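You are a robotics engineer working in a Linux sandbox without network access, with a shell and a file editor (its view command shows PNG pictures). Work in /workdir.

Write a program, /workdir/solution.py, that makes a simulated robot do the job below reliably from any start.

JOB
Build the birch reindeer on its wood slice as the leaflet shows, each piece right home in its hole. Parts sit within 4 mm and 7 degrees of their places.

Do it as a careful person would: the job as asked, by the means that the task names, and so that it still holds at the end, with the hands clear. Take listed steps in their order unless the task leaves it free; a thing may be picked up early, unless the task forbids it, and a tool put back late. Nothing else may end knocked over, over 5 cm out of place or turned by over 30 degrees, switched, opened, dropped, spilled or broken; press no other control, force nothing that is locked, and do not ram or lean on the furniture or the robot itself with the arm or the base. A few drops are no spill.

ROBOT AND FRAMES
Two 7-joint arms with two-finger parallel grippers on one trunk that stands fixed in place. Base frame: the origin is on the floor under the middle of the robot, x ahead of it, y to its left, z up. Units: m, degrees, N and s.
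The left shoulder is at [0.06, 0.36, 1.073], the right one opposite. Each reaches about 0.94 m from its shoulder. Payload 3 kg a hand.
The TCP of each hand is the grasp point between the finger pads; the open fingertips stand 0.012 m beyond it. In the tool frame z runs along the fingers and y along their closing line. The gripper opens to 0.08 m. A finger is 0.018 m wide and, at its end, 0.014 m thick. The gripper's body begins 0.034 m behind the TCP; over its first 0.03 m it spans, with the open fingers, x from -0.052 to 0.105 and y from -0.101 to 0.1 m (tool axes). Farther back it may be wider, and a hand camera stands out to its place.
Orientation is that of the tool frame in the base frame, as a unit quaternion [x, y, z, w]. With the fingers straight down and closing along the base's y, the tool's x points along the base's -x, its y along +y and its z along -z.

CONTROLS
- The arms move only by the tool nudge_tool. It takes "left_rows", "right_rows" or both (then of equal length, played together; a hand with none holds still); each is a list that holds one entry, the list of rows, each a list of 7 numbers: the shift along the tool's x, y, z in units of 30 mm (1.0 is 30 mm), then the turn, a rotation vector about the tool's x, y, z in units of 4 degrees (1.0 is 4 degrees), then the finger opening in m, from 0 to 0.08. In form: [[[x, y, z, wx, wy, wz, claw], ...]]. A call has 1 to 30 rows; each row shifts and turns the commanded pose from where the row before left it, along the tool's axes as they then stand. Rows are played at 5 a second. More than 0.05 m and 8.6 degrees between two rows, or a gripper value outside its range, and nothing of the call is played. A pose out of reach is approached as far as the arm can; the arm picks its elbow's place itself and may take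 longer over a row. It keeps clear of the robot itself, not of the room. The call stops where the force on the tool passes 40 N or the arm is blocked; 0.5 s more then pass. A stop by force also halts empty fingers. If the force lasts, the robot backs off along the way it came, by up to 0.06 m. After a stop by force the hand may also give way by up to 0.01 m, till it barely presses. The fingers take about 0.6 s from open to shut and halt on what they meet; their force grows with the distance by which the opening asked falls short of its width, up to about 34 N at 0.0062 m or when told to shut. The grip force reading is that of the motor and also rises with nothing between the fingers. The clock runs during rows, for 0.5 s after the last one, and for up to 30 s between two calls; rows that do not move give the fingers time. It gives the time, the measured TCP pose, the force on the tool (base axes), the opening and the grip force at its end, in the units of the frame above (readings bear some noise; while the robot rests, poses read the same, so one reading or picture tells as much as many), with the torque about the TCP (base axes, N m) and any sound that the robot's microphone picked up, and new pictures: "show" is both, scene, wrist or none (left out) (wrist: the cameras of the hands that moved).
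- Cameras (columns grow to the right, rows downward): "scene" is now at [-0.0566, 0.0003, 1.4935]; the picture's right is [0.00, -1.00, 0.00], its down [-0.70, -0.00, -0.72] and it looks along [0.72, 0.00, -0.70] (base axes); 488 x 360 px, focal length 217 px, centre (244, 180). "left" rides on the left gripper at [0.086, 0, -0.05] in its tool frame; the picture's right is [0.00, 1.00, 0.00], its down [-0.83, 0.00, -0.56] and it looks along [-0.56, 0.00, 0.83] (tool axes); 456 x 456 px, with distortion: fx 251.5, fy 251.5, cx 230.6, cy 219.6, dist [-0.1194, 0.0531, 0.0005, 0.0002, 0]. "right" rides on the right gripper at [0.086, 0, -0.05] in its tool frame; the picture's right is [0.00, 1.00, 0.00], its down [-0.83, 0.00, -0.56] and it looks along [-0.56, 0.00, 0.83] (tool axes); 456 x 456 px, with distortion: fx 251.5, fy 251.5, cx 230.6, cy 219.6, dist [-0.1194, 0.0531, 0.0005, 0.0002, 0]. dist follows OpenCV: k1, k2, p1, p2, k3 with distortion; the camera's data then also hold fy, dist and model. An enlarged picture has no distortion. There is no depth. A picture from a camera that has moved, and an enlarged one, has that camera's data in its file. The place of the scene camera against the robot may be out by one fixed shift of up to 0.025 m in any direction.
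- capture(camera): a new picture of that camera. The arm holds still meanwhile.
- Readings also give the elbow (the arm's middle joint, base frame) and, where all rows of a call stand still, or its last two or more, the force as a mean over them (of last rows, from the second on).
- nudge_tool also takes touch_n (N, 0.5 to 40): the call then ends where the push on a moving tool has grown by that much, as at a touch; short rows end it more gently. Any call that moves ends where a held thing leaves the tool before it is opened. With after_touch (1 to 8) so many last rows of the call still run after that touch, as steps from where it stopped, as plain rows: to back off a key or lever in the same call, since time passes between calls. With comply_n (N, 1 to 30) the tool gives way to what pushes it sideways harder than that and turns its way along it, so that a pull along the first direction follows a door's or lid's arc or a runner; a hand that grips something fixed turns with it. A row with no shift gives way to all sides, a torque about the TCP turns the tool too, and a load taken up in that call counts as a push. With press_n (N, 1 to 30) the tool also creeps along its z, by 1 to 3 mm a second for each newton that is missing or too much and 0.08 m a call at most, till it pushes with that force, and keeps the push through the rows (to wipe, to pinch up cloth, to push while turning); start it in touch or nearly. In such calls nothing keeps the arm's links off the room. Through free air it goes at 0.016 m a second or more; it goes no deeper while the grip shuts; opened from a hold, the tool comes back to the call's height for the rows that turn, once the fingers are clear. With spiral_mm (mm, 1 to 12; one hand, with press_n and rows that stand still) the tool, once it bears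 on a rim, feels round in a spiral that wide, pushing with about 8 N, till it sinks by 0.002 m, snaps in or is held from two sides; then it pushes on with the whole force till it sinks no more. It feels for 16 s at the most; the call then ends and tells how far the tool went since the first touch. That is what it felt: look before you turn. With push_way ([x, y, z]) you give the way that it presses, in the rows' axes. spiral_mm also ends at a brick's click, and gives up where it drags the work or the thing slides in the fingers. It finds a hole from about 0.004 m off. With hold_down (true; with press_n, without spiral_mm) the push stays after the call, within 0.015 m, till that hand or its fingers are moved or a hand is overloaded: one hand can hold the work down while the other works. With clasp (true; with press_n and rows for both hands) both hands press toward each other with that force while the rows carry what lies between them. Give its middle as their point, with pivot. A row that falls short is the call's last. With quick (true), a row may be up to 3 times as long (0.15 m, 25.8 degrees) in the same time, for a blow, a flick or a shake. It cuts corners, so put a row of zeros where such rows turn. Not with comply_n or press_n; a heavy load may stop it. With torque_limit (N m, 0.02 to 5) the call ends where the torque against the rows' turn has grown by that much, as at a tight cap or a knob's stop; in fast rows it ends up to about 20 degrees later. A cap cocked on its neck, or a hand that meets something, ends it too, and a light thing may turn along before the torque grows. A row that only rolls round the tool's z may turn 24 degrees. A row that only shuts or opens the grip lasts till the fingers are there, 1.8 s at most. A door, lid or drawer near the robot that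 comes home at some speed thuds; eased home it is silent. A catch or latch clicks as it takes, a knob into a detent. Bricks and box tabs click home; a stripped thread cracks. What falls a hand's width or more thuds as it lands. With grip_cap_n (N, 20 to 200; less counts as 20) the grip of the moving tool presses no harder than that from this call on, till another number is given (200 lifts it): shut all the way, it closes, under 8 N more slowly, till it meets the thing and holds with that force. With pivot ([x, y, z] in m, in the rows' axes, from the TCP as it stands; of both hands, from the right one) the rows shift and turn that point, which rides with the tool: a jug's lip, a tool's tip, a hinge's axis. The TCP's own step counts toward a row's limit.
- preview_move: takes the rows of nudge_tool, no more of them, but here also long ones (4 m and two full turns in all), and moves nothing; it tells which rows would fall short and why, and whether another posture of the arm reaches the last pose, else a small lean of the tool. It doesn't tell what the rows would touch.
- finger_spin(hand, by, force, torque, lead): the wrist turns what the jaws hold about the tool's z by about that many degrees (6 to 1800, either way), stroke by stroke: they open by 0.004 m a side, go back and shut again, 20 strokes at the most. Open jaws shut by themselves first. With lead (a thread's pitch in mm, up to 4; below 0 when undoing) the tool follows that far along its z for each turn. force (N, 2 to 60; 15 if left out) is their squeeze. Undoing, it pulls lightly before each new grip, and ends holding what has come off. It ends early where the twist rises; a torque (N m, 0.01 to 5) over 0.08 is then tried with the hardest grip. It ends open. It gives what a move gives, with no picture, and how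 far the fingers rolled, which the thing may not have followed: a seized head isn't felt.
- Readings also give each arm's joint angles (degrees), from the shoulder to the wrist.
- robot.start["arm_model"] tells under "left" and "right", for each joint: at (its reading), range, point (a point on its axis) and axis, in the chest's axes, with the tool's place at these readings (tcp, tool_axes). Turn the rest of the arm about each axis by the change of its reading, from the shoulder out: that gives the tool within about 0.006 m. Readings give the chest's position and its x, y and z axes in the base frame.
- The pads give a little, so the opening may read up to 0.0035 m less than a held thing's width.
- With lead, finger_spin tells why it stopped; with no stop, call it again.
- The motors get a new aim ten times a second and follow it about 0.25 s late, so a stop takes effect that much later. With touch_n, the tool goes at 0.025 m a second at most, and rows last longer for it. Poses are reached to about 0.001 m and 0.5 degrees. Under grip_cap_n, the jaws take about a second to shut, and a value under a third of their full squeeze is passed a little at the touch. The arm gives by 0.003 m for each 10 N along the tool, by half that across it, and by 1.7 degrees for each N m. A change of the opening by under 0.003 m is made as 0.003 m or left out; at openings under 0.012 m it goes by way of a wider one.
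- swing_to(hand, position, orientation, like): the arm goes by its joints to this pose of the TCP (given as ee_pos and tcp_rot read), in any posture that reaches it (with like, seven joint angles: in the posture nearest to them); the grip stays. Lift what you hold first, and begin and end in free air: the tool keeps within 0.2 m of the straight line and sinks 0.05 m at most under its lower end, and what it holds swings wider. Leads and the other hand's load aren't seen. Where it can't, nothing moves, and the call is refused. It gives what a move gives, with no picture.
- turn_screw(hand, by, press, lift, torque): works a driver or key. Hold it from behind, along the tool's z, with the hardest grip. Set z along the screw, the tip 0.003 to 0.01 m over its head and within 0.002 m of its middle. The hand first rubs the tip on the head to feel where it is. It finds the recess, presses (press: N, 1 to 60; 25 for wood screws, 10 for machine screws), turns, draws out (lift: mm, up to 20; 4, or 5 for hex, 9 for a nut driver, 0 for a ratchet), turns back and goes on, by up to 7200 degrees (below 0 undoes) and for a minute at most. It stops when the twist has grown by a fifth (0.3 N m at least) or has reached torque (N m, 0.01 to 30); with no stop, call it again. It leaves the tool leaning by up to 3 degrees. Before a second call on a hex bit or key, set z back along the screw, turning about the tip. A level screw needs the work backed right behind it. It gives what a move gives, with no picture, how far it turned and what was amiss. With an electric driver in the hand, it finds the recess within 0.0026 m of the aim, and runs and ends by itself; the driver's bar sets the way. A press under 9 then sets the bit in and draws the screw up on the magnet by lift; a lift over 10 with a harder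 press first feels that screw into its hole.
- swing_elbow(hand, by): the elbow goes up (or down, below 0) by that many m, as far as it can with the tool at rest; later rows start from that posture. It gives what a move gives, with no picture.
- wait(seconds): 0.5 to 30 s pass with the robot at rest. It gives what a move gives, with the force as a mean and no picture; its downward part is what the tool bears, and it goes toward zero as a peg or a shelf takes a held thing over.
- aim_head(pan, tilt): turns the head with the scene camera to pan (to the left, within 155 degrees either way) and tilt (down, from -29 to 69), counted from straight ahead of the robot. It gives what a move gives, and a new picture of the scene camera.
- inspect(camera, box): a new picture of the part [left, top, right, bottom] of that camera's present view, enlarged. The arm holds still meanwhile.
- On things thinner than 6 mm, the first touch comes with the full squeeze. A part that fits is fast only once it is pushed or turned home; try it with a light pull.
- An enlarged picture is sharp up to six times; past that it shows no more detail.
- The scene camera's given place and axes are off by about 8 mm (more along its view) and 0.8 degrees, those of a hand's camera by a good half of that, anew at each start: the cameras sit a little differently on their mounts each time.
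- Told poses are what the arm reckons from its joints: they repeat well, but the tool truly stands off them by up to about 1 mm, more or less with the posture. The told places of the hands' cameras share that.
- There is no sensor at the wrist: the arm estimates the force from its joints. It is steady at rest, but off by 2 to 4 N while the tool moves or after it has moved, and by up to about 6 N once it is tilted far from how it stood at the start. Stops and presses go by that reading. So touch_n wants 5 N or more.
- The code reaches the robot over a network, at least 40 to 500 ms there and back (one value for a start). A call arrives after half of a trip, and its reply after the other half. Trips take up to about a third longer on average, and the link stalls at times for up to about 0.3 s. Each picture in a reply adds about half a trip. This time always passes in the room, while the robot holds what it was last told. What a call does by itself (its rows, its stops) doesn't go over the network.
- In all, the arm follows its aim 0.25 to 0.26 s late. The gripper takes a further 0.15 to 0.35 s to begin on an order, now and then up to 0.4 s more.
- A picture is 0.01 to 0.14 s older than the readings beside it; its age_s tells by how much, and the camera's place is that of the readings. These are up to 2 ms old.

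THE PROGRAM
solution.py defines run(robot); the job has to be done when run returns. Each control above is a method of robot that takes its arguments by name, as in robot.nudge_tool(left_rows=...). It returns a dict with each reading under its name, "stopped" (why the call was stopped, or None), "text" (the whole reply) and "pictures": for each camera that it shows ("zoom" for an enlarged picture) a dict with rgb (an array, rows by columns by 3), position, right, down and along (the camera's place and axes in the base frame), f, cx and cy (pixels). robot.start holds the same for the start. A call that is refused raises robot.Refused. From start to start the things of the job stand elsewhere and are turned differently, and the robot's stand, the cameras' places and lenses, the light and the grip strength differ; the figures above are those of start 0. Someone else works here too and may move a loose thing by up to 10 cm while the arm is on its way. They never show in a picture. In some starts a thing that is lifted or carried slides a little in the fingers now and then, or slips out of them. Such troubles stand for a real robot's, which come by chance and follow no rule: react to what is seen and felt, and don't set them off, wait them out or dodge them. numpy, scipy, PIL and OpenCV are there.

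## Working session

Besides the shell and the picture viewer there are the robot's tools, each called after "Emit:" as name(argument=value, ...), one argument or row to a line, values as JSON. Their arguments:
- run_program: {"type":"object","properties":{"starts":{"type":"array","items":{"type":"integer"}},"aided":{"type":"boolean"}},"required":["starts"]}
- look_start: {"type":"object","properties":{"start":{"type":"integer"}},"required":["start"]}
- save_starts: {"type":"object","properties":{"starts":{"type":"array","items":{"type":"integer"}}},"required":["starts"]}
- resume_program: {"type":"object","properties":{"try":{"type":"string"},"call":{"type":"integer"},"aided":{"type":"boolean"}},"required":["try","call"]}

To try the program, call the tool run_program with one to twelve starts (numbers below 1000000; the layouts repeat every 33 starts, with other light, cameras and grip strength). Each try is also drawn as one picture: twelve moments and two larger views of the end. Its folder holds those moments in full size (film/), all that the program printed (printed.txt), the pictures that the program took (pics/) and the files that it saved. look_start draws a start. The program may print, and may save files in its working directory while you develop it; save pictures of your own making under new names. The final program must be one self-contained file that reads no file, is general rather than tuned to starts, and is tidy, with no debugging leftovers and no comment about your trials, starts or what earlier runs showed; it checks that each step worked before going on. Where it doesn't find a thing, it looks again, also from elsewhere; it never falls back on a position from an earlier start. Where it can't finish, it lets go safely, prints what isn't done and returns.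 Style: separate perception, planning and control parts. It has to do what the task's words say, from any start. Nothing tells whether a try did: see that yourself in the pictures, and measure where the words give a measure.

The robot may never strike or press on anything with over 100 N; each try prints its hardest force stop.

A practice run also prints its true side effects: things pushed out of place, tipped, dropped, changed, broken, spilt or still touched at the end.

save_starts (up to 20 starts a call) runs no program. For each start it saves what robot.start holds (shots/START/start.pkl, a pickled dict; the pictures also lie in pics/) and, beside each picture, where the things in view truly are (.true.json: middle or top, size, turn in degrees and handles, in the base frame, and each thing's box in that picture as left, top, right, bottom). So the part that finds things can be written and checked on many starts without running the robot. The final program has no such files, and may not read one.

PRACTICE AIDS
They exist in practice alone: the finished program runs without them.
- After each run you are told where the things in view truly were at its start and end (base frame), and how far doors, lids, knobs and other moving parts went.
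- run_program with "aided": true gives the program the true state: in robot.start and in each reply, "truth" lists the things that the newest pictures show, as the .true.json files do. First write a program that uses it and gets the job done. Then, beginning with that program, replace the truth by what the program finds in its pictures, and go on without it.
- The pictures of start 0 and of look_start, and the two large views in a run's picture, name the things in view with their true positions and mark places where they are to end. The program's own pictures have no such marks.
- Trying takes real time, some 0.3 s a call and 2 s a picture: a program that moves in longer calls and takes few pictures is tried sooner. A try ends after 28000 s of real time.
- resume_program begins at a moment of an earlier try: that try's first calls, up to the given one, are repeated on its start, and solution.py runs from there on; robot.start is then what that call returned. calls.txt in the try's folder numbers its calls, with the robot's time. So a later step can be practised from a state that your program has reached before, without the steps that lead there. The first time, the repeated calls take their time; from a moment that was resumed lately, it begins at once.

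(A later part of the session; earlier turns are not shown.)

```bash
cd /workdir && cat src/60_job*
```

```text
# ======================================================================================
# The job
# ======================================================================================

GATE = 2 * MM               # how far before its hole a part is lined up
LEAST_SUPPORT = 0.42        # below this a sighting is not believed


class Builder:
    """Carries out the leaflet's steps, checks each, and starts over from what it sees when one goes wrong."""

    def __init__(self, robot):
        self.rig = Rig(robot)
        self.world = World(*self.rig.hands)
        self.prepared = self.approved = False

    @property
    def open_seats(self):
        return [seat for seat in SEATS if seat not in self.world.built]

    @property
    def holder(self):
        return next((hand for hand in self.world.hands if hand.load), None)

    def work(self):
        setbacks = collections.Counter()
        while not self.approved and sum(setbacks.values()) < 24 and max(setbacks.values(), default=0) < 8:
            try:
                if not self.prepared:
                    self.prepare()
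                elif setbacks:
                    self.take_stock(setbacks[len(self.world.built)])
                while self.open_seats:
                    self.add(self.open_seats[0])
                self.approve()
            except Trouble as trouble:
                print(f"Setback: {trouble}.")
                setbacks[len(self.world.built)] += 1

    def wind_up(self):
        """Lets go safely, draws the hands back and tells how things stand."""
        for hand in self.world.hands:
            try:
                if hand.load:
                    self.put_down(hand)
                self.park(hand)
            except Trouble as trouble:
                print(f"Not done: clearing the {hand.name} hand, as {trouble}.")
        if self.approved:
            print("The reindeer is built, and every piece was seen in its place.")
        else:
            print("Not done:", ", ".join(seat.kind.name for seat in self.open_seats) or "the final check")

    # ---------- moving about ----------

    def travel(self, hand, goal, floor=0.11):
        self.rig.follow(hand, plan_route(self.world, hand, goal, (25 if hand.load else 42) * MM, floor))

    def visit(self, hand, goals, floor=0.11):
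        """Goes to those of the goals in turn to which there is a free way, and yields at each."""
        for goal in goals:
            with contextlib.suppress(NoRoute):
                self.travel(hand, goal, floor)
                yield hand

    @contextlib.contextmanager
    def trying(self, tool):
        """Notes a tool pose as one to be avoided, if what is done with it goes wrong."""
        try:
            yield
        except Trouble:
            self.world.shunned.append(tool)
            raise

    def park(self, hand, floor=0.11):
        if not hand.load:
            if gap(hand.tool, parking(self.world, hand))[0] > 0.02:
                self.travel(hand, parking(self.world, hand), floor)
            self.rig.set_fingers(hand, FULLY_OPEN)

    def take(self, hand, tool, grip):
        """Comes in along the fingers and shuts them on a part; backs out again if that does not feel right."""
        before = tool @ shift(z=-APPROACH)
        self.rig.glide(hand, before, 8 * MM)
        try:
            self.rig.home_in(hand, tool, tool[:3, 3], tool[:3, 2], (8 * MM, 3 * MM), touch_n=12)
            self.rig.set_fingers(hand, 0.0)
            if not max(0.0 if grip.rough else grip.width - 5 * MM, 2 * MM) < hand.opening < grip.width + 2 * MM:
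                raise Trouble(f"the fingers shut to {hand.opening / MM:.1f} mm, not to {grip.width / MM:.0f} mm")
        except Trouble:
            self.rig.set_fingers(hand, grip.opening)
            self.rig.glide(hand, before, 8 * MM)
            raise

    def let_go(self, hand, opening):
        hand.load = None
        self.rig.set_fingers(hand, opening)
        if hand.opening < opening - 3 * MM:
            self.rig.play(hand, [self.rig.aim[hand]], rest=4)
        self.rig.glide(hand, self.rig.aim[hand] @ shift(z=-APPROACH), 8 * MM, rest=3)

    # ---------- finding things ----------

    def prepare(self):
        """Finds the slice, tunes both cameras on it, finds all else, and decides which way the reindeer faces."""
        world = self.world
        views = self.look_over_table()
        survey = Survey([view for _, view in views], world.table)
        found = survey.find({SLICE: 1}, [], world.foreign)
        if not found:
            raise Trouble("the wood slice is not to be seen")
        world.slice, world.clutter = found[0], survey.clutter(found)
        poses = [self.tune_camera(hand) for hand in world.hands]
        world.slice.pose = twisted(poses[0], difference(*poses) / 2)
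        world.table = world.slice.position[2] - SLICE.rests[0][2, 3]
        self.find_parts([replace(view, mount=hand.mount) for hand, view in views])
        world.slice.pose = plan_facing(world)
        self.prepared = True

    def look_over_table(self):
        views, floor = [], TALLEST + 0.02
        for hand in self.world.hands:
            self.park(self.world.other(hand), floor)
            self.rig.set_fingers(hand, FULLY_OPEN)
            for _ in self.visit(hand, survey_stations(self.world, hand), floor):
                views.append((hand, self.rig.wide_picture(hand)))
        return views

    def tune_camera(self, hand):
        """Learns how a camera sits on its hand from views of the slice, and gives the slice's pose."""
        world = self.world
        self.park(world.other(hand))
        tools = varied(plan_outlooks(world, hand, world.slice.position, (0.18, 0.24), 45 * MM, 6), 6)
        views = [self.rig.close_up(hand, world.slice.points, 15 * MM) for _ in self.visit(hand, tools)]
        pose = world.slice.pose
        for leeway in (UNTUNED_LEEWAY, ARMS_LEEWAY):
            sightings = {view: measure([EdgeFinder(view, [])], SLICE, pose, leeway) for view in views}
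            sightings = {view: sighting for view, sighting in sightings.items() if sighting.support > LEAST_SUPPORT}
            if len(sightings) < 4:
                raise Trouble(f"the {hand.name} camera shows the slice too seldom")
            mount, pose, misfit = calibrate(list(sightings), list(sightings.values()))
            views = [replace(view, mount=mount) for view in views]
        if misfit > 0.8 * MM:
            raise Trouble(f"the {hand.name} camera's views of the slice disagree by {misfit / MM:.1f} mm")
        hand.mount = mount
        return pose

    def find_parts(self, views):
        world, survey = self.world, Survey(views, self.world.table)
        wanted = {kind: kind.count - sum(t.kind is kind for t in world.reindeer) for kind in KINDS}
        world.loose = survey.find(wanted, world.reindeer, world.foreign, world.refuted)
        world.clutter = survey.clutter(world.things())
        if not len(world.foreign) and len(world.loose) == sum(wanted.values()):
            world.foreign = world.clutter

    def take_stock(self, failures):
        """After a setback: finds out anew where the reindeer is, what is on it, and where the loose parts are."""
        world = self.world
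        if self.holder and failures < 3:
            self.back_away(self.holder)
            self.mend(self.find_reindeer(world.other(self.holder)), 6)
            return
        if self.holder:
            self.park(world.other(self.holder))
            self.put_down(self.holder)
        views = [view for _, view in self.look_over_table()]
        faults = self.find_reindeer(world.hands[failures % 2], views)
        self.find_parts(views)
        self.mend(faults, 6)

    def back_away(self, hand):
        """Takes a loaded hand up and towards its shoulder, out of the other camera's way."""
        inward = unit((hand.arm.shoulder - self.world.slice.position) * (1, 1, 0))
        spot = self.world.slice.position + 0.16 * inward + 0.2 * Z
        self.travel(hand, frame(hand.tool[:3, :3], spot))

    def find_reindeer(self, hand, wide_views=()):
        world = self.world
        self.park(world.other(hand))
        self.rig.set_fingers(hand, FULLY_OPEN)
        if not wide_views:
            tools = varied(plan_outlooks(world, hand, world.slice.position, (0.4,), 80 * MM, lowest=50), 3)
            wide_views = [self.rig.wide_picture(hand) for _ in self.visit(hand, tools, 0.2)]
        for found in Survey(wide_views, world.table).find({SLICE: 1}, [], world.foreign):
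            offset = (found.position - world.slice.position) * (1, 1, 0)
            if np.linalg.norm(offset) > 8 * MM:
                world.move_together(world.reindeer, moved(world.slice.pose, offset))
        return self.review(hand)

    def review(self, hand):
        """Looks at the reindeer from two sides and brings the list of its parts up to date. Gives their faults."""
        world, views, faults = self.world, self.look_at_reindeer(hand), {}
        for seat in self.open_seats:
            seen = self.sight(seat, world.settled_in(seat), views)
            if seen.samples < 40 or seen.support < 0.55:
                break
            world.built[seat] = Thing(seat.kind, seen.pose)
            print(f"The {seat.kind.name} is in its hole after all.")
        hidden_neck = any(seat.kind is HEAD for seat in world.built)
        for seat in [seat for seat in SEATS if seat in world.built and not (seat.kind is NECK and hidden_neck)]:
            faults[seat] = self.check(seat, views) if world.bears(seat) else None
            if faults[seat] is None:
                print(f"The {seat.kind.name} is no longer in its place.")
                del world.built[seat], faults[seat]
        return faults

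    def look_at_reindeer(self, hand):
        """Finds where the reindeer stands as a whole, and gives views of it that agree with that."""
        world, views = self.world, []
        for _ in self.visit(hand, plan_review(world, hand)):
            firm = [t for t in world.reindeer if t.kind in (SLICE, LEG, BODY)]
            shown = world.reindeer + [world.place_of(seat) for seat in self.open_seats[:1]]
            view = self.rig.close_up(hand, np.concatenate([t.points for t in shown]), 20 * MM)
            finder = EdgeFinder(view, world.blockers(firm) + (self.holder.held.solids if self.holder else []))
            base = joined(firm)
            seen = (measure([finder], base.kind, base.pose, GUIDE_LEEWAY) if views
                    else measure_turned([finder], base.kind, base.pose, GUIDE_LEEWAY, base.pose))
            if seen.support > 0.35:
                if not views:
                    world.move_together(world.reindeer, seen.pose)
                views.append(replace(view, tool=world.slice.pose @ inverse(seen.pose) @ view.tool))
        if not views:
            raise Trouble("the slice and what stands on it are not to be seen where they were")
        return views

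    def sight(self, seat, part, views):
        """Measures a part that is thought to be in its seat. The head may have turned on its neck."""
        if seat.kind is HEAD:
            finders = [EdgeFinder(view, self.world.blockers(self.world.riding_on(part))) for view in views]
            return measure_turned(finders, HEAD, part.pose, WOBBLE_LEEWAY.about(part.pose), frame(None, part.tip))
        finders = [EdgeFinder(view, self.world.blockers([part])) for view in views]
        return measure(finders, seat.kind, part.pose, SEATED_LEEWAY.about(part.pose))

    def check(self, seat, views):
        """How far a part stands out of its hole and is turned in it; None if it is not there."""
        world = self.world
        part, place = world.built[seat], world.place_of(seat)
        seen = self.sight(seat, part, views)
        if seen.samples < 25:
            return 0.0, 0.0
        if seen.support < 0.3:
            return None
        world.move_together(world.riding_on(part) if seat.kind is HEAD else [part], seen.pose)
        return (part.tip - place.tip) @ place.pose[:3, 2], heading(part.pose[:3, 0] @ place.pose[:3, :3]) * (not seat.kind.spins)

    def examine(self, hand, part, tool):
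        """Measures a loose part from one side and from the tool pose at which the hand then waits."""
        world, kind, sides = self.world, part.kind, plan_side_looks(self.world, hand, tool)
        views = [self.rig.close_up(hand, part.points, 14 * MM) for _ in itertools.islice(self.visit(hand, sides), 1)]
        self.travel(hand, tool)
        views.append(self.rig.close_up(hand, part.points, 14 * MM))
        seen = measure_loose([EdgeFinder(view, world.blockers([part])) for view in views], part, world.table)
        if seen.support < LEAST_SUPPORT:
            world.refuted.append(part)
            raise Trouble(f"the {kind.name} is not where it was")
        part.pose = kind.tidied(seen.pose)

    # ---------- one step of the leaflet ----------

    def add(self, seat):
        if self.holder and self.holder.load.kind is not seat.kind:
            self.put_down(self.holder)
        for _ in range(5):
            if not self.holder:
                self.fetch(seat)
        if not self.holder:
            raise Trouble(f"the {seat.kind.name} could not be taken up")
        self.put_in(self.holder, seat)
        print(f"The {seat.kind.name} is in.")

    def fetch(self, seat):
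        """Takes up a part for a seat. Ends with empty hands if the part lies otherwise than thought, or needs a stopover."""
        world, rig = self.world, self.rig
        part, transfer = plan_fetch(world, seat)
        if not np.isfinite(transfer.cost):
            raise Trouble(f"no way was found to bring the {seat.kind.name} to its place" if part
                          else f"no {seat.kind.name} is to be seen")
        hand, planned = transfer.hand, part.pose
        self.park(world.other(hand))
        rig.set_fingers(hand, transfer.grip.opening)
        with self.trying(transfer.tool):
            self.examine(hand, part, transfer.tool @ shift(z=-APPROACH))
            tool = part.kind.aligned(part.pose, planned) @ inverse(planned) @ transfer.tool
            if gap(tool, transfer.tool)[0] > 6 * MM or gap(tool, transfer.tool)[1] > 6:
                return
            self.take(hand, tool, transfer.grip)
        world.loose.remove(part)
        hand.load, hand.origin = centred(part.at(inverse(hand.tool)), transfer.grip), part
        rig.push(hand, 30 * MM * Z, 6 * MM)
        for grip in transfer.passes:
            self.pass_on(self.holder, grip)
        if transfer.stopover is not None:
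            self.put_down(hand, transfer.stopover)

    def put_down(self, hand, pose=None):
        """Sets what a hand holds on the table, or back into its block."""
        world, rig = self.world, self.rig
        part = Thing(hand.load.kind, plan_put_down(world, hand) if pose is None else pose)
        stand, = plan_stands(space_of(world, hand), hand, part, [hand.grip])
        if stand.tool is None:
            raise Trouble(f"the {part.kind.name} cannot be put down as it is held")
        part, drop = hand.load.at(stand.tool), (19 if part.kind in (LEG, ANTLER) and abs(part.pose[2, 2]) > 0.9 else 3) * MM
        self.travel(hand, moved(stand.tool, (drop + 20 * MM) * Z))
        with contextlib.suppress(Trouble):
            self.weigh_up(hand, [rig.close_up(hand, hand.held.points, 10 * MM)])
        rig.home_in(hand, moved(part.pose @ inverse(hand.load.pose), drop * Z), part.tip + drop * Z, -Z, (6 * MM, 3 * MM))
        with contextlib.suppress(Trouble):
            rig.glide(hand, moved(rig.aim[hand], -drop * Z), 1.3 * MM, touch_n=8)
        world.loose.append(part)
        self.let_go(hand, hand.grip.opening if hand.load else FULLY_OPEN)

    def pass_on(self, giver, grip):
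        """Has the other hand take a part over by a given grip."""
        world, taker = self.world, self.world.other(giver)
        self.park(taker)
        self.travel(giver, plan_meeting(world, giver, grip))
        self.rig.set_fingers(taker, grip.opening)
        self.travel(taker, giver.held.pose @ grip.pose @ shift(z=-APPROACH))
        self.weigh_up(giver, [self.rig.close_up(giver, giver.held.points, 10 * MM)])
        finder = EdgeFinder(self.rig.close_up(taker, giver.held.points, 10 * MM), world.blockers())
        seen = measure([finder], giver.load.kind, giver.held.pose, PASSING_LEEWAY.about(giver.tool))
        if seen.support < 0.35:
            raise Trouble(f"the {taker.name} camera does not show the {giver.load.kind.name} in the other hand")
        self.take(taker, seen.pose @ grip.pose, grip)
        taker.load, taker.origin = centred(Thing(giver.load.kind, inverse(taker.tool) @ seen.pose), grip), giver.origin
        self.let_go(giver, giver.grip.opening)
        self.park(giver)

    def weigh_up(self, hand, views):
        """Measures how a part sits in the fingers."""
        finders, kind = [EdgeFinder(view, self.world.blockers()) for view in views], hand.load.kind
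        seen = measure(finders, kind, hand.held.pose, LOAD_LEEWAY.about(hand.tool))
        if seen.support < 0.6:
            slid = measure(finders, kind, hand.held.pose, SLID_LEEWAY.about(hand.tool))
            seen = slid if slid.support > seen.support + 0.05 else seen
        if seen.support < 0.35:
            raise Trouble(f"the pictures do not show how the {kind.name} sits in the fingers")
        hand.load = Thing(kind, inverse(hand.tool) @ seen.pose)

    def line_up(self, hand, seat, witness):
        """Measures a seat and the part for it in the same pictures. Gives the error of the witness's arm."""
        world, guides = self.world, self.world.guides(seat)
        guide, mouth = joined(guides), world.place_of(seat).mouth
        points = np.concatenate([guide.points[np.linalg.norm(guide.points - mouth, axis=1) < 55 * MM], hand.held.points])
        blockers, mouth = world.blockers(guides) + hand.held.solids, apply(inverse(guide.pose), mouth)
        leeway = WOBBLE_LEEWAY.about(guide.pose) if seat.parent is HEAD else GUIDE_LEEWAY
        views, error = [self.rig.close_up(hand, points, 8 * MM)], np.zeros(3)
        seen = measure([EdgeFinder(views[0], blockers)], guide.kind, guide.pose, leeway)
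        if seen.support < LEAST_SUPPORT:
            raise Trouble(f"the {guide.kind.name} is not where it was")
        if witness:
            view = self.rig.close_up(witness, points, 8 * MM)
            also = measure([EdgeFinder(view, blockers)], guide.kind, seen.pose, replace(leeway, shifts=ARMS_LEEWAY.shifts))
            if also.support > LEAST_SUPPORT:
                error = apply(seen.pose, mouth) - apply(also.pose, mouth)
                views.append(replace(view, tool=moved(view.tool, error)))
                seen = fit([EdgeFinder(view, blockers) for view in views], guide.kind, seen.pose, seen.pose, leeway)
        world.move_together(world.riding_on(guides[0]), seen.pose)
        self.weigh_up(hand, views)
        return error

    def put_in(self, hand, seat):
        """Brings a held part before its hole, lines it up by sight, slides it home and lets go."""
        world, witness = self.world, None
        for attempt in range(6):
            place = world.place_of(seat)
            stand, = plan_stands(Space(world), hand, place, [hand.grip], True)
            if not np.isfinite(stand.cost):
                raise Trouble(f"the {seat.kind.name} cannot be put in as it is held")
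            turned = frame((inverse(place.pose) @ stand.tool @ hand.load.pose)[:3, :3])
            self.park(world.other(hand))
            with self.trying(stand.tool):
                self.travel(hand, plan_peek(world, hand, seat, moved(stand.tool, (seat.kind.entry + GATE) * place.pose[:3, 2])))
            witness = next(self.visit(world.other(hand), plan_witness(world, hand, world.guides(seat))[:12]), None)
            error = self.line_up(hand, seat, witness)
            home = world.place_of(seat).pose @ turned @ inverse(hand.load.pose)
            if gap(home, stand.tool)[0] < 7 * MM and gap(home, stand.tool)[1] < 5:
                if self.slide_in(hand, seat, home, witness):
                    break
        else:
            raise Trouble(f"the {seat.kind.name} does not go into its hole")
        world.built[seat] = part = world.settled_in(seat)
        self.let_go(hand, hand.grip.opening)
        views = [self.rig.close_up(h, part.points, 10 * MM) for h in (hand, witness) if h]
        fault = self.check(seat, views[:1] + [replace(view, tool=moved(view.tool, error)) for view in views[1:]])
        if fault is None:
            del world.built[seat]
            raise Trouble(f"the {seat.kind.name} is not in its hole")
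        self.mend({seat: fault}, 6)

    def slide_in(self, hand, seat, home, witness):
        """Slides a part into its hole in short stages; backs out and gives False if it does not enter."""
        rig, place = self.rig, self.world.place_of(seat)
        out, entry = place.pose[:3, 2], seat.kind.entry
        gate = moved(home, (entry + GATE) * out)
        over = moved(gate, max(8 * MM, (hand.tool[:3, 3] - gate[:3, 3]) @ out) * out)
        rig.play(hand, line(rig.aim[hand], over, 8 * MM, 2.0))
        rig.home_in(hand, gate, place.mouth, -out, np.array((7, 4.5, 3, 1.5) if seat.snug else (5, 2)) * MM)
        aim, depth = rig.aim[hand], -GATE
        stages = np.linspace(4.5 * MM, entry - SHORT_OF_HOME * out[2], int(entry / (6 * MM)) + 1)
        try:
            for stage in stages:
                rig.glide(hand, moved(aim, -(GATE + stage) * out), 1.3 * MM)
                depth = entry - (hand.tool[:3, 3] - home[:3, 3]) @ out
                if stage - depth > 2 * MM:
                    break
                if seat.snug and stage == stages[0] and not self.has_entered(hand, seat, witness):
                    depth = 0.0
                    break
        except Trouble:
            if not hand.load:
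                raise
        if depth < 5 * MM:
            rig.glide(hand, over, 2.5 * MM)
            return False
        rig.push(hand, max(0.0, (hand.tool[:3, 3] - rig.aim[hand][:3, 3]) @ out - 0.5 * MM) * out, 2 * MM)
        return True

    def has_entered(self, hand, seat, witness):
        """Whether pictures show the part's plug in the hole, rather than pushing the work away or giving way itself."""
        self.line_up(hand, seat, witness)
        place = self.world.place_of(seat)
        offset = (hand.held.tip - place.mouth) @ place.pose[:3, :3]
        return np.hypot(offset[0], offset[1]) < 2 * MM and offset[2] < -2.2 * MM

    def mend(self, faults, twist_allowed):
        """Corrects the first part that is not right home or not straight, and gives its seat if there is one."""
        for seat, (proud, twist) in faults.items():
            if proud > 2.5 * MM or (seat.kind is HEAD and abs(twist) > twist_allowed):
                self.correct(seat, proud, twist)
                return seat
        return None

    def correct(self, seat, proud, twist):
        """Takes hold of a part in its hole, if a free hand can reach it, to turn it straight and push it home."""
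        world, part = self.world, self.world.built[seat]
        space, grips = Space(world, [part]), usable_grips(seat.kind)
        _, hand, grip, tool = min(((stand.cost + grip.cost, hand, grip, stand.tool) for hand in world.hands if not hand.load
                                   for grip, stand in zip(grips, plan_stands(space, hand, part, grips))), key=lambda o: o[0])
        if tool is None:
            return
        self.park(world.other(hand))
        self.rig.set_fingers(hand, grip.opening)
        self.travel(hand, tool @ shift(z=-APPROACH))
        finder = EdgeFinder(self.rig.close_up(hand, part.points, 10 * MM), world.blockers([part]))
        seen = Thing(seat.kind, measure([finder], seat.kind, part.pose, ARMS_LEEWAY).pose)
        self.take(hand, seen.pose @ inverse(part.pose) @ tool, grip)
        axis = frame(seen.pose[:3, :3], seen.tip)
        change = axis @ shift(z=-max(0.0, proud - SHORT_OF_HOME)) @ turn(Z, -twist) @ inverse(axis)
        try:
            self.rig.play(hand, line(self.rig.aim[hand], change @ self.rig.aim[hand], 0.7 * MM, 0.7), rest=2)
            world.move_together(world.riding_on(part), change @ part.pose)
        finally:
            self.let_go(hand, grip.opening)

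    def approve(self):
        """Looks the finished reindeer over, and mends what is not right home or not straight."""
        world = self.world
        for attempt in range(4):
            hand = sorted(world.hands, key=lambda h: np.linalg.norm(h.arm.shoulder - world.slice.position))[attempt % 2]
            self.park(world.other(hand))
            self.rig.set_fingers(hand, FULLY_OPEN)
            faults = self.review(hand)
            if self.open_seats:
                raise Trouble("a part has come off again")
            wrong = self.mend(faults, 2)
            if not wrong:
                self.approved = True
                return
        raise Trouble(f"the {wrong.kind.name} does not stay right in its place")


def run(robot):
    builder = Builder(robot)
    try:
        builder.work()
    finally:
        builder.wind_up()
```

```bash
cd /workdir && cat dev/mock.py dev/rec2.py dev/drop.py dev/ed.py dev/state.py; ls -la /tmp/mock*.txt; ps aux | grep mock | head
```

```text
"""Offline run of the whole program: ideal arms, perception replaced by the truth."""
import sys,time,pickle; sys.path.insert(0,'.'); sys.path.insert(0,'dev')
import numpy as np
import solution as S
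from solution import *
from lay import truth
NAMES={'small birch slice':SLICE,'thin birch leg':LEG,'reindeer body':BODY,'thick birch neck':NECK,'red collar ring':COLLAR,'reindeer head':HEAD,'brown antler':ANTLER,'red nose':NOSE,'white pompom tail':TAIL,'antler block':ANTLER_BLOCK,'leg block':LEG_BLOCK}
def true_things(tr):
    out=[]
    for t in tr:
        k=NAMES.get(t['name'])
        if k is None: continue
        P=shift(*t['centre'][:2],0.74)@turn(Z,t['yaw']+(0 if k is ANTLER else 180))@k.rests[0]
        if k is ANTLER: P=P@at_mm(-16.8)
        if not any(o.kind is k and np.linalg.norm(o.position-P[:3,3])<0.01 for o in out): out.append(Thing(k,P))
    return out
class Mock:
    class Refused(Exception): pass
    def __init__(s,n):
        s.start=pickle.load(open(f'shots/{n}/start.pkl','rb')); s.state={k:v for k,v in s.start.items() if k not in('pictures','truth')}; s.state.update(text='',stopped=None,t=0)
        s.things=true_things(truth(n)); chest=frame(np.array(s.start['chest axes']).T,s.start['chest position'])
        s.arm={h:Arm(s.start['arm_model'][h],chest) for h in('left','right')}; s.held={}
    def tool(s,h): return frame(Rotation.from_quat(s.state[h+'_tcp_rot']).as_matrix(),s.state[h+'_ee_pos'])
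    def nudge_tool(s,**kw):
        h='left' if 'left_rows' in kw else 'right'; T=s.tool(h); q=np.radians(s.state[h+'_joint angles']); s.state['text']=''
        for r in kw[h+'_rows'][0]:
            st=np.r_[np.array(r[:3])*0.03,np.radians(np.array(r[3:6])*4)]
            if np.linalg.norm(st[:3])>0.05 or np.degrees(np.linalg.norm(st[3:]))>8.6: raise s.Refused('row too long')
            T=twisted(T,st); s.state['t']+=0.2
        (q2,),(c,)=s.arm[h].solve([T],q)
        if not np.isfinite(c): (q2,),(c,)=s.arm[h].solve([T])
        if not np.isfinite(c): S.log('   !! mock: no IK at end of call',T[:3,3])
        s.state['t']+=0.7; s.state[h+'_joint angles']=np.degrees(q2); s.state[h+'_ee_pos']=T[:3,3]; s.state[h+'_tcp_rot']=Rotation.from_matrix(T[:3,:3]).as_quat()
        w=r[6]
        if w>0: s.held.pop(h,None); s.state[h+'_width']=w
        elif h not in s.held:
            t=min([t for t in s.things if t.kind.grips],key=lambda t:t.kind.distance(apply(inverse(t.pose),T[:3,3][None]+0.006*T[:3,2]))[0])
            g=min(usable_grips(t.kind),key=lambda g:min(gap(t.pose@y@g.pose,T)[0]*1e3+gap(t.pose@y@g.pose,T)[1] for y in t.kind.symmetries))
            s.held[h]=(t,inverse(T)@t.pose); s.state[h+'_width']=g.width-0.0015
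        if h in s.held: s.held[h][0].pose=T@s.held[h][1]
        return dict(s.state)
    def swing_to(s,hand,position,orientation,like):
        s.state.update({hand+'_ee_pos':position,hand+'_tcp_rot':orientation,hand+'_joint angles':like,'text':''}); s.state['t']+=2
        if hand in s.held: s.held[hand][0].pose=s.tool(hand)@s.held[hand][1]
        return dict(s.state)
    def inspect(s,camera,box):
        p=s.start['pictures'][camera]; z=456/(box[2]-box[0])
        return {**s.state,'pictures':{'zoom':dict(rgb=np.zeros((456,456,3),'u1'),f=p['f']*z,cx=(p['cx']-box[0])*z,cy=(p['cy']-box[1])*z)}}
def setup(M):
    def measure(finders,kind,guess,leeway):
        n=sum(len(f.visible_edge(kind,guess)) for f in finders)
        if n<25: S.log('   ?? few samples',kind.name,n)
        return Sighting(guess,0.9,n)
    S.measure=measure; S.fit=lambda f,k,p,g,l:measure(f,k,p,l)
    S.Survey.__init__=lambda s,v,t:None
    S.Survey.find=lambda s,wanted,known,foreign,refuted=():[Thing(t.kind,t.pose.copy()) for t in M.things if wanted.get(t.kind) and not any(k.kind is t.kind and np.linalg.norm(k.position-t.position)<0.005 for k in known)]
    far=max(t.points[:,0].max() for t in M.things); x=max(0.865,far+0.015)
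    S.Survey.clutter=lambda s,th:np.array([(x+0.52*max(0,z-0.02),y,0.74+z) for y in np.arange(-0.25,0.3,0.006) for z in np.arange(0.01,0.27,0.01)])
    S.calibrate=lambda v,s:(CAMERA_MOUNT,s[0].pose,0)
if __name__=='__main__':
    for n in map(int,sys.argv[1:]):
        M=Mock(n); setup(M); S.LOG.clear(); S.REC=S.Rec(M); t0=time.time(); S._print=lambda *a:None
        try: S._run(S.REC)
        except Exception: S.print(traceback.format_exc()[-1200:])
        open(f'/tmp/mock{n}.txt','w').write('\n'.join(S.LOG))
        sys.stdout.write(f'== {n}: sim {S.REC.t:.0f}s cpu {time.time()-t0:.0f}s calls {len(S.REC.calls)} pics {S.REC.pics}\n'+''.join(l+'\n' for l in S.LOG if ('>>' in l and 'is in.' not in l) or '!!' in l or '??' in l)); sys.stdout.flush()


# ---- development only ----
import pickle, time, traceback, sys
np.set_printoptions(precision=2, suppress=True, linewidth=200)
class Rec:
    def __init__(s, robot):
        s._r = robot; s.start = robot.start; s.Refused = robot.Refused; s.calls = [('start', {}, s._slim(robot.start))]; s.t = 0; s.pics = 0; s.truth = []
    def _slim(s, r):
        o = {k: v for k, v in r.items() if k not in ('pictures',)}
        o['pictures'] = {c: {**{k: v for k, v in p.items() if k != 'rgb'}, 'png': cv2.imencode('.jpg', p['rgb'][..., ::-1], [cv2.IMWRITE_JPEG_QUALITY, 97, cv2.IMWRITE_JPEG_SAMPLING_FACTOR, cv2.IMWRITE_JPEG_SAMPLING_FACTOR_444])[1]} for c, p in (r.get('pictures') or {}).items()}
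        return o
    def __getattr__(s, n):
        f = getattr(s._r, n)
        def g(**kw):
            r = f(**kw); s.calls.append((n, kw, s._slim(r))); s.t = r.get('t', s.t); s.pics += n == 'inspect'
            if r.get('truth'): s.truth = r['truth']
            extra = [l for l in r['text'].split('\n') if any(w in l for w in ('stopped', 'sound', 'heard', 'reach', 'thud', 'click', 'block', 'clear of'))]
            if extra: log('   !!', len(s.calls) - 1, [l[:200] for l in extra])
            return r
        return g
REC = None; LOG = []; MEAS = []
def log(*a): LOG.append(f'{REC.t:6.1f} ' + ' '.join(str(x) for x in a))
_print = print
def print(*a): log('>>', *a); _print(f'[{REC.t:.0f}]', *a)
def _wrap(owner, name, fmt):
    f = owner[name] if isinstance(owner, dict) else getattr(owner, name)
    def g(*a, **k):
        t0 = time.process_time(); r = f(*a, **k); m = fmt(r, *a, **k)
        if m: log(name, m, f'({time.process_time() - t0:.1f}s)' if time.process_time() - t0 > 1.5 else '')
        return r
    owner.__setitem__(name, g) if isinstance(owner, dict) else setattr(owner, name, g)
def _lw(l): return next((n[:-7] for n, v in globals().items() if n.endswith('_LEEWAY') and v.shifts == l.shifts and v.turns == l.turns), '?')
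QUIET = [0]
def _m(r, finders, kind, guess, leeway):
    if sys._getframe(2).f_code.co_name in ('measure_turned', '<listcomp>') and sys._getframe(2).f_locals.get('seen') is not None and r.support < sys._getframe(2).f_locals['seen'].support + 0.05 and 'axis' in sys._getframe(2).f_locals: return
    d = np.r_[(r.pose[:3, 3] - guess[:3, 3]) @ leeway.axes / MM, np.degrees(Rotation.from_matrix(r.pose[:3, :3] @ guess[:3, :3].T).as_rotvec()) @ leeway.axes]
    MEAS.append(dict(t=REC.t, name=kind.name, lw=_lw(leeway), guess=guess, pose=r.pose, support=r.support, axes=leeway.axes, kind=kind.name if kind in KINDS else [kind.solids, kind.edges, kind.rounded] and None,
                     views=[dict(pic=f.view.pic if hasattr(f.view, 'pic') else PICS.get(id(f.view.image)), tool=f.view.tool, mount=f.view.mount, dots=f.view.project(f.visible_edge(kind, r.pose)[:, 0])[0].astype('f4'),
                                 blockers=[(b.low, b.high, b.pose, b.round_axes, b.radius) for b in f.blockers] if kind in KINDS else None) for f in finders]))
    return f'#{len(MEAS) - 1} {kind.name} {_lw(leeway)} x{len(finders)} sup {r.support:.2f} n{r.samples} d {d[:3].round(1)} {d[3:].round(1)}'
PICS = {}; KEEP = []
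def _p(r, *a): PICS[id(r.image)] = len(REC.calls) - 1; KEEP.append(r.image)
G = globals()
_wrap(G, 'measure', _m); _wrap(Rig, 'picture', _p)
_wrap(G, 'calibrate', lambda r, *a: f'{(difference(CAMERA_MOUNT, r[0]) * np.r_[[1e3] * 3, [57.3] * 3])} slice {r[1][:3, 3] * 1e3} {heading(r[1][:3, 0]):.1f} rms {r[2] * 1e3:.2f}')
def _tr(t): return 'NONE' if not np.isfinite(t.cost) else f"{t.hand.name} {t.cost:.1f} tilt {angle_between(t.tool[:3, 2], -Z):.0f} grip {t.grip.pose[:3, 3] * 1e3} " + 'P' * len(t.passes) + ('SR'[t.grip.rough] if t.stopover is not None else '')
_wrap(G, 'plan_fetch', lambda r, w, seat: f'{seat.kind.name} {_tr(r[1])}')
_wrap(G, 'plan_facing', lambda r, w: f'{heading(r[:3, 0]):.0f}')
_wrap(Builder, 'line_up', lambda r, b, h, seat, w: 'NO WITNESS' if w is None else f'eye-tip {(((w.tool @ CAMERA_MOUNT)[:3, 3] - h.held.tip) * 1e3).round()} arm err {(r * 1e3).round(1)} load {difference(h.load.pose, np.eye(4))[:3] * 1e3}')
_wrap(G, 'plan_peek', lambda r, w, h, seat, gate: f'{(r - gate)[:3, 3] * 1e3} tilt {angle_between(r[:3, 2], -Z):.0f}')
_wrap(G, 'plan_review', lambda r, w, h: f'{[((t @ CAMERA_MOUNT)[:3, 3] - w.slice.position).round(2) for t in r]}')
_wrap(Survey, 'find', lambda r, s, *a: ' '.join(f'{t.kind.name}{(t.position * 1e3).round().astype(int)}{heading(t.pose[:3, 0]):.0f}' + ('' if t.pose[2, 2] > 0.99 else '!') for t in r))
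GOAL = [None, None]
def _s(r, rig, hand, goal, point, *a, **k): GOAL[:] = goal, point; return f'miss {(apply(hand.tool @ inverse(goal), point) - point) * 1e3} {gap(goal, hand.tool)[1]:.2f}'
_wrap(Rig, 'home_in', _s)
def _g(r, rig, hand, goal, stride, *a, **k):
    if stride < 1.4 * MM: return f'at {((apply(hand.tool @ inverse(GOAL[0]), GOAL[1]) - GOAL[1]) * 1e3).round(1)} lag {((hand.tool - rig.aim[hand])[:3, 3] * 1e3).round(1)} F {REC.calls[-1][2][hand.name + "_ft_force"]} w {hand.opening * 1e3:.1f}'
_wrap(Rig, 'glide', _g)
_wrap(Builder, 'take', lambda r, b, hand, *a: f'width {hand.opening * 1e3:.1f}')
_wrap(Builder, 'check', lambda r, b, seat, v: f'{seat.kind.name} ' + ('GONE' if r is None else f'proud {r[0] * 1e3:.1f} twist {r[1]:.1f}'))
_wrap(Builder, 'slide_in', lambda r, *a: str(r))
_wrap(Builder, 'has_entered', lambda r, b, hand, seat, w: f'{r} {(hand.held.tip - b.world.place_of(seat).mouth) @ b.world.place_of(seat).pose[:3, :3] * 1e3}')
WORLDS = []
def _w(r, b, *a):
    w = b.world; WORLDS.append(dict(t=REC.t, table=w.table, clutter=w.clutter.astype('f4'), things=[(t.kind.name, t.pose) for t in w.things()], mounts=[h.mount for h in w.hands]))
_wrap(Builder, 'find_parts', _w)
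STATES = []
def _t(t): return t and (t.kind.name, t.pose)
def snapshot(b, why):
    w = b.world
    STATES.append(dict(why=why, t=REC.t, call=len(REC.calls) - 1, table=w.table, slice=_t(w.slice), built={SEATS.index(s): _t(t) for s, t in w.built.items()}, loose=[_t(t) for t in w.loose], clutter=w.clutter, foreign=w.foreign, refuted=[_t(t) for t in w.refuted], shunned=list(w.shunned),
                       hands=[dict(tool=h.tool, joints=h.joints, opening=h.opening, mount=h.mount, load=_t(h.load), origin=_t(h.origin), aim=b.rig.aim[h], claw=b.rig.claw[h]) for h in w.hands]))
def restore(b, s):
    K = {k.name: k for k in KINDS}; T = lambda t: t and Thing(K[t[0]], t[1]); w = b.world
    w.table, w.slice, w.built, w.loose, w.clutter, w.foreign = s['table'], T(s['slice']), {SEATS[i]: T(t) for i, t in s['built'].items()}, [T(t) for t in s['loose']], s['clutter'], s['foreign']
    for h, d in zip(w.hands, s['hands']):
        h.tool, h.joints, h.opening, h.mount, h.load, h.origin, b.rig.aim[h], b.rig.claw[h] = d['tool'], d['joints'], d['opening'], d['mount'], T(d['load']), T(d['origin']), d['aim'], d['claw']
    b.prepared = True; w.refuted = [T(t) for t in s.get('refuted', [])]; w.shunned = s.get('shunned', [])
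def _before(name):
    f = getattr(Builder, name)
    def g(b, *a):
        why = name + ''.join(' ' + x.kind.name for x in a if isinstance(x, Seat)); snapshot(b, why); log(f'-- S{len(STATES) - 1} call {len(REC.calls) - 1}', why); return f(b, *a)
    setattr(Builder, name, g)
for _n in ('fetch', 'put_in', 'approve', 'take_stock', 'pass_on', 'put_down', 'correct'): _before(_n)
RESUME = None
_init = Builder.__init__
def _i(b, robot):
    if RESUME: robot.start = {**RESUME[0], **{k: v for k, v in robot.start.items() if k != 'pictures'}}
    _init(b, robot)
    if RESUME: restore(b, RESUME[1])
Builder.__init__ = _i
_run = run
def run(robot):
    global REC
    REC = Rec(robot); t0 = time.time()
    try: _run(REC)
    except Exception: print(traceback.format_exc()[-1500:])
    finally:
        _print(f'real {time.time() - t0:.0f}s cpu {time.process_time():.0f}s calls {len(REC.calls)} pics {REC.pics}')
        open('log.txt', 'w').write('\n'.join(LOG)); pickle.dump(REC.calls, open('calls.pkl', 'wb')); pickle.dump((MEAS, WORLDS), open('meas.pkl', 'wb')); pickle.dump(STATES, open('states.pkl', 'wb'))

# ---- practice drops: the fingers open once per kind, while the hand rises after a pick ----
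DROPS = {}
_follow = Rig.follow
def follow(rig, hand, route):
    if hand.load and DROPS.get(hand.load.kind.name, 0) > 0 and sys._getframe(2).f_code.co_name == 'put_in':
        DROPS[hand.load.kind.name] -= 1
        rng = np.random.default_rng(int(REC.t)); load, hand.load = hand.load, None
        rig.push(hand, rng.uniform(0.04, 0.09) * Z, 0.02)
        rig.claw[hand] = hand.opening + 0.008; rig.push(hand, 0.03 * Z + rng.normal(size=3) * (0.008, 0.008, 0), 0.008)
        hand.load = load; log('PRACTICE DROP', load.kind.name); rig.claw[hand] = 0.0; rig.play(hand, [rig.aim[hand]], rest=5)
        return
    _follow(rig, hand, route)
Rig.follow = follow
def sub(p,a,b):
    p='/workdir/'+({'head':'src/00_head.py','geo':'src/10_geometry.py','mod':'src/20_models.py','per':'src/30_perception.py','edg':'src/35_edges.py','pla':'src/40_planning.py','con':'src/50_control.py','job':'src/60_job.py','rec':'dev/rec2.py'}.get(p,p))
    s=open(p).read(); assert s.count(a)==1,(p,a,s.count(a)); open(p,'w').write(s.replace(a,b))
def between(p,a,z,b):
    """replace from the start of a up to (not including) z"""
    p='/workdir/'+({'head':'src/00_head.py','geo':'src/10_geometry.py','mod':'src/20_models.py','per':'src/30_perception.py','edg':'src/35_edges.py','pla':'src/40_planning.py','con':'src/50_control.py','job':'src/60_job.py','rec':'dev/rec2.py'}.get(p,p))
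    s=open(p).read(); assert s.count(a)==1,(p,a,s.count(a)); i=s.index(a); j=s.index(z,i+len(a)) if z else len(s); open(p,'w').write(s[:i]+b+s[j:])
"""state.py run S: builds solution.py so that it resumes from that snapshot; builder(run,S) restores it offline."""
import sys,glob,pickle,base64,zlib,os; sys.path.insert(0,'.'); sys.path.insert(0,'dev')
import numpy as np
def state(run,k):
    d=glob.glob(f'runs/{run}*')[0]; st=pickle.load(open(d+'/calls.pkl','rb'))[0][2]
    for o in sorted(glob.glob('runs/*_'+d.split('_')[-1]+'/states.pkl')):
        if 'left' not in st['pictures'] or 'right' not in st['pictures']: st=pickle.load(open(o.replace('states','calls'),'rb'))[0][2]
    st={**st,'pictures':{c:dict(f=p['f'],cx=p['cx'],cy=p['cy'],rgb=range(456)) for c,p in st['pictures'].items()}} if st['pictures'] else st
    return st,pickle.load(open(d+'/states.pkl','rb'))[k]
def builder(run,k):
    import solution as S
    st,s=state(run,k)
    class R: start=st; Refused=Exception
    S.RESUME=None; S.REC=S.Rec.__new__(S.Rec); S.REC.t=0; S.REC.calls=[]; b=S.Builder(R); S.restore(b,s); return b
if __name__=='__main__':
    st,s=state(sys.argv[1],int(sys.argv[2])); os.system('./build.sh dev')
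    open('solution.py','a').write(f"import base64,zlib\nRESUME = pickle.loads(zlib.decompress(base64.b64decode({base64.b64encode(zlib.compress(pickle.dumps((st,s))))!r})))\n"+''.join(open(f).read() for f in sys.argv[3:]))
    print('resume at call',s['call'],s['why'])
-rw-r--r-- 1 agent agent  7727 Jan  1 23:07 /tmp/mock16.txt
-rw-r--r-- 1 agent agent  9150 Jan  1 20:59 /tmp/mock18.txt
-rw-r--r-- 1 agent agent  9187 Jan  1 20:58 /tmp/mock20.txt
-rw-r--r-- 1 agent agent 10688 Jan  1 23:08 /tmp/mock24.txt
-rw-r--r-- 1 agent agent  2664 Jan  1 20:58 /tmp/mock28.txt
-rw-r--r-- 1 agent agent 11060 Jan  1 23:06 /tmp/mock29.txt
-rw-r--r-- 1 agent agent 10778 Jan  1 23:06 /tmp/mock32.txt
-rw-r--r-- 1 agent agent 13163 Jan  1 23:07 /tmp/mock4.txt
-rw-r--r-- 1 agent agent  9133 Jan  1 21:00 /tmp/mock8.txt
-rw-r--r-- 1 agent agent 10909 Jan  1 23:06 /tmp/mock9.txt
agent     5165  0.0  0.0   4320  2680 ?        S    23:08   0:00 grep mock
```

```bash
cd /workdir && for n in 29 24 4 16; do echo "=== $n"; grep -n -E ">>|plan_fetch|plan_facing" /tmp/mock$n.txt | grep -v "is in\." | cut -c1-150 | tail -n 32; done
```

```text
=== 29
7: 128.5 plan_fetch antler left 16.6 tilt 45 grip [ 3.  0. 42.] PP 
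8: 128.5 plan_fetch nose right 18.5 tilt 40 grip [-0.18 -0.01  0.  ] R (5.5s)
9: 128.5 plan_fetch body left 3.4 tilt 20 grip [37.  0.  5.]  
10: 128.5 plan_fetch neck left 0.0 tilt 0 grip [ 0.  0. 19.]  
11: 128.5 plan_fetch tail left 2.2 tilt 30 grip [0. 0. 6.]  
12: 128.5 plan_fetch collar left 0.0 tilt 0 grip [ 0.   0.  10.5]  
13: 128.5 plan_fetch head left 0.0 tilt 0 grip [0. 0. 5.]  
14: 128.5 plan_fetch antler left 1.8 tilt 45 grip [10.  0. 28.]  
15: 128.5 plan_fetch antler right 10.1 tilt 30 grip [ 3.  0. 42.] P 
16: 128.5 plan_fetch nose right 2.7 tilt 40 grip [0. 0. 6.]  
17: 128.5 plan_facing -164 (15.9s)
19: 128.5 plan_fetch leg left 0.0 tilt 0 grip [ 0.   0.  31.5]  (3.8s)
33: 179.7 plan_fetch leg left 0.0 tilt 0 grip [ 0.   0.  31.5]  (2.9s)
47: 228.4 plan_fetch leg left 0.4 tilt 15 grip [ 0.   0.  31.5]  
61: 281.1 plan_fetch leg left 0.5 tilt 15 grip [ 0.   0.  31.5]  
75: 333.6 plan_fetch body left 3.4 tilt 20 grip [37.  0.  5.]  
89: 383.9 plan_fetch neck left 0.0 tilt 0 grip [ 0.  0. 19.]  
104: 433.2 plan_fetch tail left 2.2 tilt 30 grip [0. 0. 6.]  
121: 483.9 plan_fetch collar left 0.0 tilt 0 grip [ 0.   0.  10.5]  
140: 540.3 plan_fetch head left 0.0 tilt 0 grip [0. 0. 5.]  
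154: 590.2 plan_fetch antler left 1.8 tilt 45 grip [10.  0. 28.]  
170: 644.0 plan_fetch antler right 1.3 tilt 15 grip [10.  0. 28.]  
186: 695.0 plan_fetch nose right 2.7 tilt 40 grip [0. 0. 6.]  
202: 753.4 >> Setback: there is no free way for the right hand.
204: 753.4 >> Setback: there is no free way for the right hand.
206: 753.4 >> Setback: there is no free way for the right hand.
208: 753.4 >> Setback: there is no free way for the right hand.
210: 753.4 >> Setback: there is no free way for the right hand.
212: 753.4 >> Setback: there is no free way for the right hand.
214: 753.4 >> Setback: there is no free way for the right hand.
216: 753.4 >> Setback: there is no free way for the right hand.
217: 765.3 >> Not done: the final check
=== 24
8: 138.7 plan_fetch nose left 15.8 tilt 0 grip [-0.   -0.12  0.  ] R (11.8s)
9: 138.7 plan_fetch body right 0.2 tilt 10 grip [0. 0. 5.]  
10: 138.7 plan_fetch neck left 0.0 tilt 0 grip [ 0.  0. 19.]  
11: 138.7 plan_fetch tail right 0.2 tilt 10 grip [0. 0. 6.]  
12: 138.7 plan_fetch collar right 0.0 tilt 0 grip [ 0.   0.  10.5]  
13: 138.7 plan_fetch head left 1.3 tilt 0 grip [0. 0. 6.]  
14: 138.7 plan_fetch antler right 1.2 tilt 15 grip [10.  0. 28.]  
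15: 138.7 plan_fetch antler right 0.0 tilt 0 grip [10.  0. 28.]  
16: 138.7 plan_fetch nose left 0.7 tilt 10 grip [0. 0. 6.]  
17: 138.7 plan_facing -172 (32.1s)
19: 138.7 plan_fetch leg left 0.0 tilt 0 grip [ 0.   0.  31.5]  (5.0s)
33: 189.0 plan_fetch leg left 0.0 tilt 0 grip [ 0.   0.  31.5]  (4.4s)
47: 237.0 plan_fetch leg left 0.3 tilt 15 grip [ 0.   0.  31.5]  (2.3s)
61: 286.2 plan_fetch leg left 0.3 tilt 15 grip [ 0.   0.  31.5]  
75: 336.5 plan_fetch body right 0.2 tilt 10 grip [0. 0. 5.]  
89: 385.7 plan_fetch neck left 0.0 tilt 0 grip [ 0.  0. 19.]  
104: 438.8 plan_fetch tail right 0.2 tilt 10 grip [0. 0. 6.]  
121: 491.7 plan_fetch collar right 0.0 tilt 0 grip [ 0.   0.  10.5]  
140: 549.9 plan_fetch head left 1.3 tilt 0 grip [0. 0. 6.]  
154: 596.8 plan_fetch antler right 1.2 tilt 15 grip [10.  0. 28.]  
170: 647.7 plan_fetch antler right 0.0 tilt 0 grip [10.  0. 28.]  
186: 698.3 plan_fetch nose left 1.2 tilt 30 grip [0. 0. 6.]  
191: 723.9 >> Setback: there is no free way for the left hand.
193: 723.9 >> Setback: there is no free way for the left hand.
195: 723.9 >> Setback: there is no free way for the left hand.
198: 723.9 >> Setback: there is no free way for the left hand.
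201: 723.9 >> Setback: there is no free way for the left hand.
204: 723.9 >> Setback: there is no free way for the left hand.
207: 723.9 >> Setback: there is no free way for the left hand.
210: 723.9 >> Setback: there is no free way for the left hand.
212: 723.9 >> Not done: clearing the left hand, as there is no free way for the left hand.
213: 723.9 >> Not done: nose
=== 4
4: 149.1 plan_fetch collar left 0.0 tilt 0 grip [ 0.   0.  10.5]  
5: 149.1 plan_fetch head left 4.2 tilt 12 grip [ 0.   -1.66  7.83]  
6: 149.1 plan_fetch antler right 10.0 tilt 60 grip [ 3.  0. 42.] P 
7: 149.1 plan_fetch antler right 3.1 tilt 45 grip [19.  0. 47.]  
8: 149.1 plan_fetch nose left 0.9 tilt 10 grip [0. 0. 6.]  
9: 149.1 plan_fetch body left 0.9 tilt 20 grip [0. 0. 5.]  
10: 149.1 plan_fetch neck left 0.0 tilt 0 grip [ 0.  0. 19.]  
11: 149.1 plan_fetch tail left 0.0 tilt 0 grip [0. 0. 6.]  
12: 149.1 plan_fetch collar left 0.0 tilt 0 grip [ 0.   0.  10.5]  
13: 149.1 plan_fetch head left 3.8 tilt 0 grip [8. 0. 5.]  
14: 149.1 plan_fetch antler right 0.8 tilt 30 grip [10.  0. 28.]  
15: 149.1 plan_fetch antler right 13.0 tilt 15 grip [10.  0. 28.] PP 
16: 149.1 plan_fetch nose right 0.9 tilt 0 grip [0. 0. 6.]  
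17: 149.1 plan_facing 90 (8.1s)
19: 149.1 plan_fetch leg left 0.0 tilt 0 grip [ 0.   0.  31.5]  (2.4s)
33: 204.1 plan_fetch leg left 0.1 tilt 0 grip [ 0.   0.  31.5]  (2.2s)
47: 255.9 plan_fetch leg left 0.2 tilt 15 grip [ 0.   0.  31.5]  (1.5s)
61: 303.2 plan_fetch leg left 0.5 tilt 15 grip [ 0.   0.  31.5]  
75: 351.7 plan_fetch body left 0.0 tilt 0 grip [0. 0. 5.]  
89: 400.2 plan_fetch neck left 0.0 tilt 0 grip [ 0.  0. 19.]  
104: 450.4 plan_fetch tail left 0.0 tilt 0 grip [0. 0. 6.]  
121: 500.8 plan_fetch collar left 0.0 tilt 0 grip [ 0.   0.  10.5]  
140: 561.6 plan_fetch head left 4.2 tilt 12 grip [ 0.   -1.66  7.83]  
154: 609.9 plan_fetch antler right 10.1 tilt 60 grip [ 3.  0. 42.] P 
173: 695.6 plan_fetch antler left 14.4 tilt 45 grip [ 3.  0. 42.] PP 
177: 727.0 >> Setback: there is no free way for the right hand.
180: 752.9 >> The antler is in its hole after all.
194: 752.9 >> Setback: there is no free way for the left hand.
210: 777.9 >> Setback: there is no free way for the left hand.
226: 802.9 >> Setback: there is no free way for the left hand.
246: 885.6 plan_fetch nose left 1.0 tilt 10 grip [0. 0. 6.]  
274: 970.6 >> The reindeer is built, and every piece was seen in its place.
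=== 16
1: 128.7 plan_fetch body NONE (7.8s)
2: 128.7 plan_fetch neck left 0.2 tilt 15 grip [ 0.  0. 19.]  
3: 128.7 plan_fetch tail left 0.2 tilt 10 grip [0. 0. 6.]  
4: 128.7 plan_fetch collar left 0.4 tilt 15 grip [ 0.   0.  10.5]  
5: 128.7 plan_fetch head left 2.2 tilt 10 grip [16.  0.  5.]  
6: 128.7 plan_fetch antler left 0.9 tilt 30 grip [10.  0. 28.]  
7: 128.7 plan_fetch antler left 10.0 tilt 45 grip [ 3.  0. 42.] P 
8: 128.7 plan_fetch nose left 1.9 tilt 50 grip [0. 0. 6.]  
9: 128.7 plan_fetch body NONE (7.6s)
10: 128.7 plan_fetch neck left 0.2 tilt 15 grip [ 0.  0. 19.]  
11: 128.7 plan_fetch tail left 0.2 tilt 10 grip [0. 0. 6.]  
12: 128.7 plan_fetch collar left 0.3 tilt 0 grip [ 0.   0.  10.5]  
13: 128.7 plan_fetch head left 1.4 tilt 10 grip [0. 0. 5.]  
14: 128.7 plan_fetch antler right 10.7 tilt 60 grip [ 3.  0. 42.] P 
15: 128.7 plan_fetch antler left 2.6 tilt 30 grip [ 3.  0. 42.]  
16: 128.7 plan_fetch nose left 1.2 tilt 40 grip [0. 0. 6.]  
17: 128.7 plan_facing -97 (25.2s)
19: 128.7 plan_fetch leg left 0.2 tilt 15 grip [ 0.   0.  31.5]  (3.6s)
33: 179.9 plan_fetch leg left 0.2 tilt 15 grip [ 0.   0.  31.5]  (2.9s)
47: 231.9 plan_fetch leg left 0.2 tilt 15 grip [ 0.   0.  31.5]  
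61: 282.9 plan_fetch leg left 0.1 tilt 0 grip [ 0.   0.  31.5]  
75: 331.6 plan_fetch body NONE (7.2s)
76: 331.6 >> Setback: no way was found to bring the body to its place.
79: 396.7 >> The body is in its hole after all.
80: 396.7 >> The neck is in its hole after all.
81: 396.7 >> The tail is in its hole after all.
82: 396.7 >> The collar is in its hole after all.
83: 396.7 >> The head is in its hole after all.
94: 396.7 plan_fetch antler left 0.9 tilt 30 grip [10.  0. 28.]  
110: 447.8 plan_fetch antler left 10.1 tilt 45 grip [ 3.  0. 42.] P 
129: 531.8 plan_fetch nose left 2.2 tilt 50 grip [0. 0. 6.]  
159: 618.1 >> The reindeer is built, and every piece was seen in its place.
```

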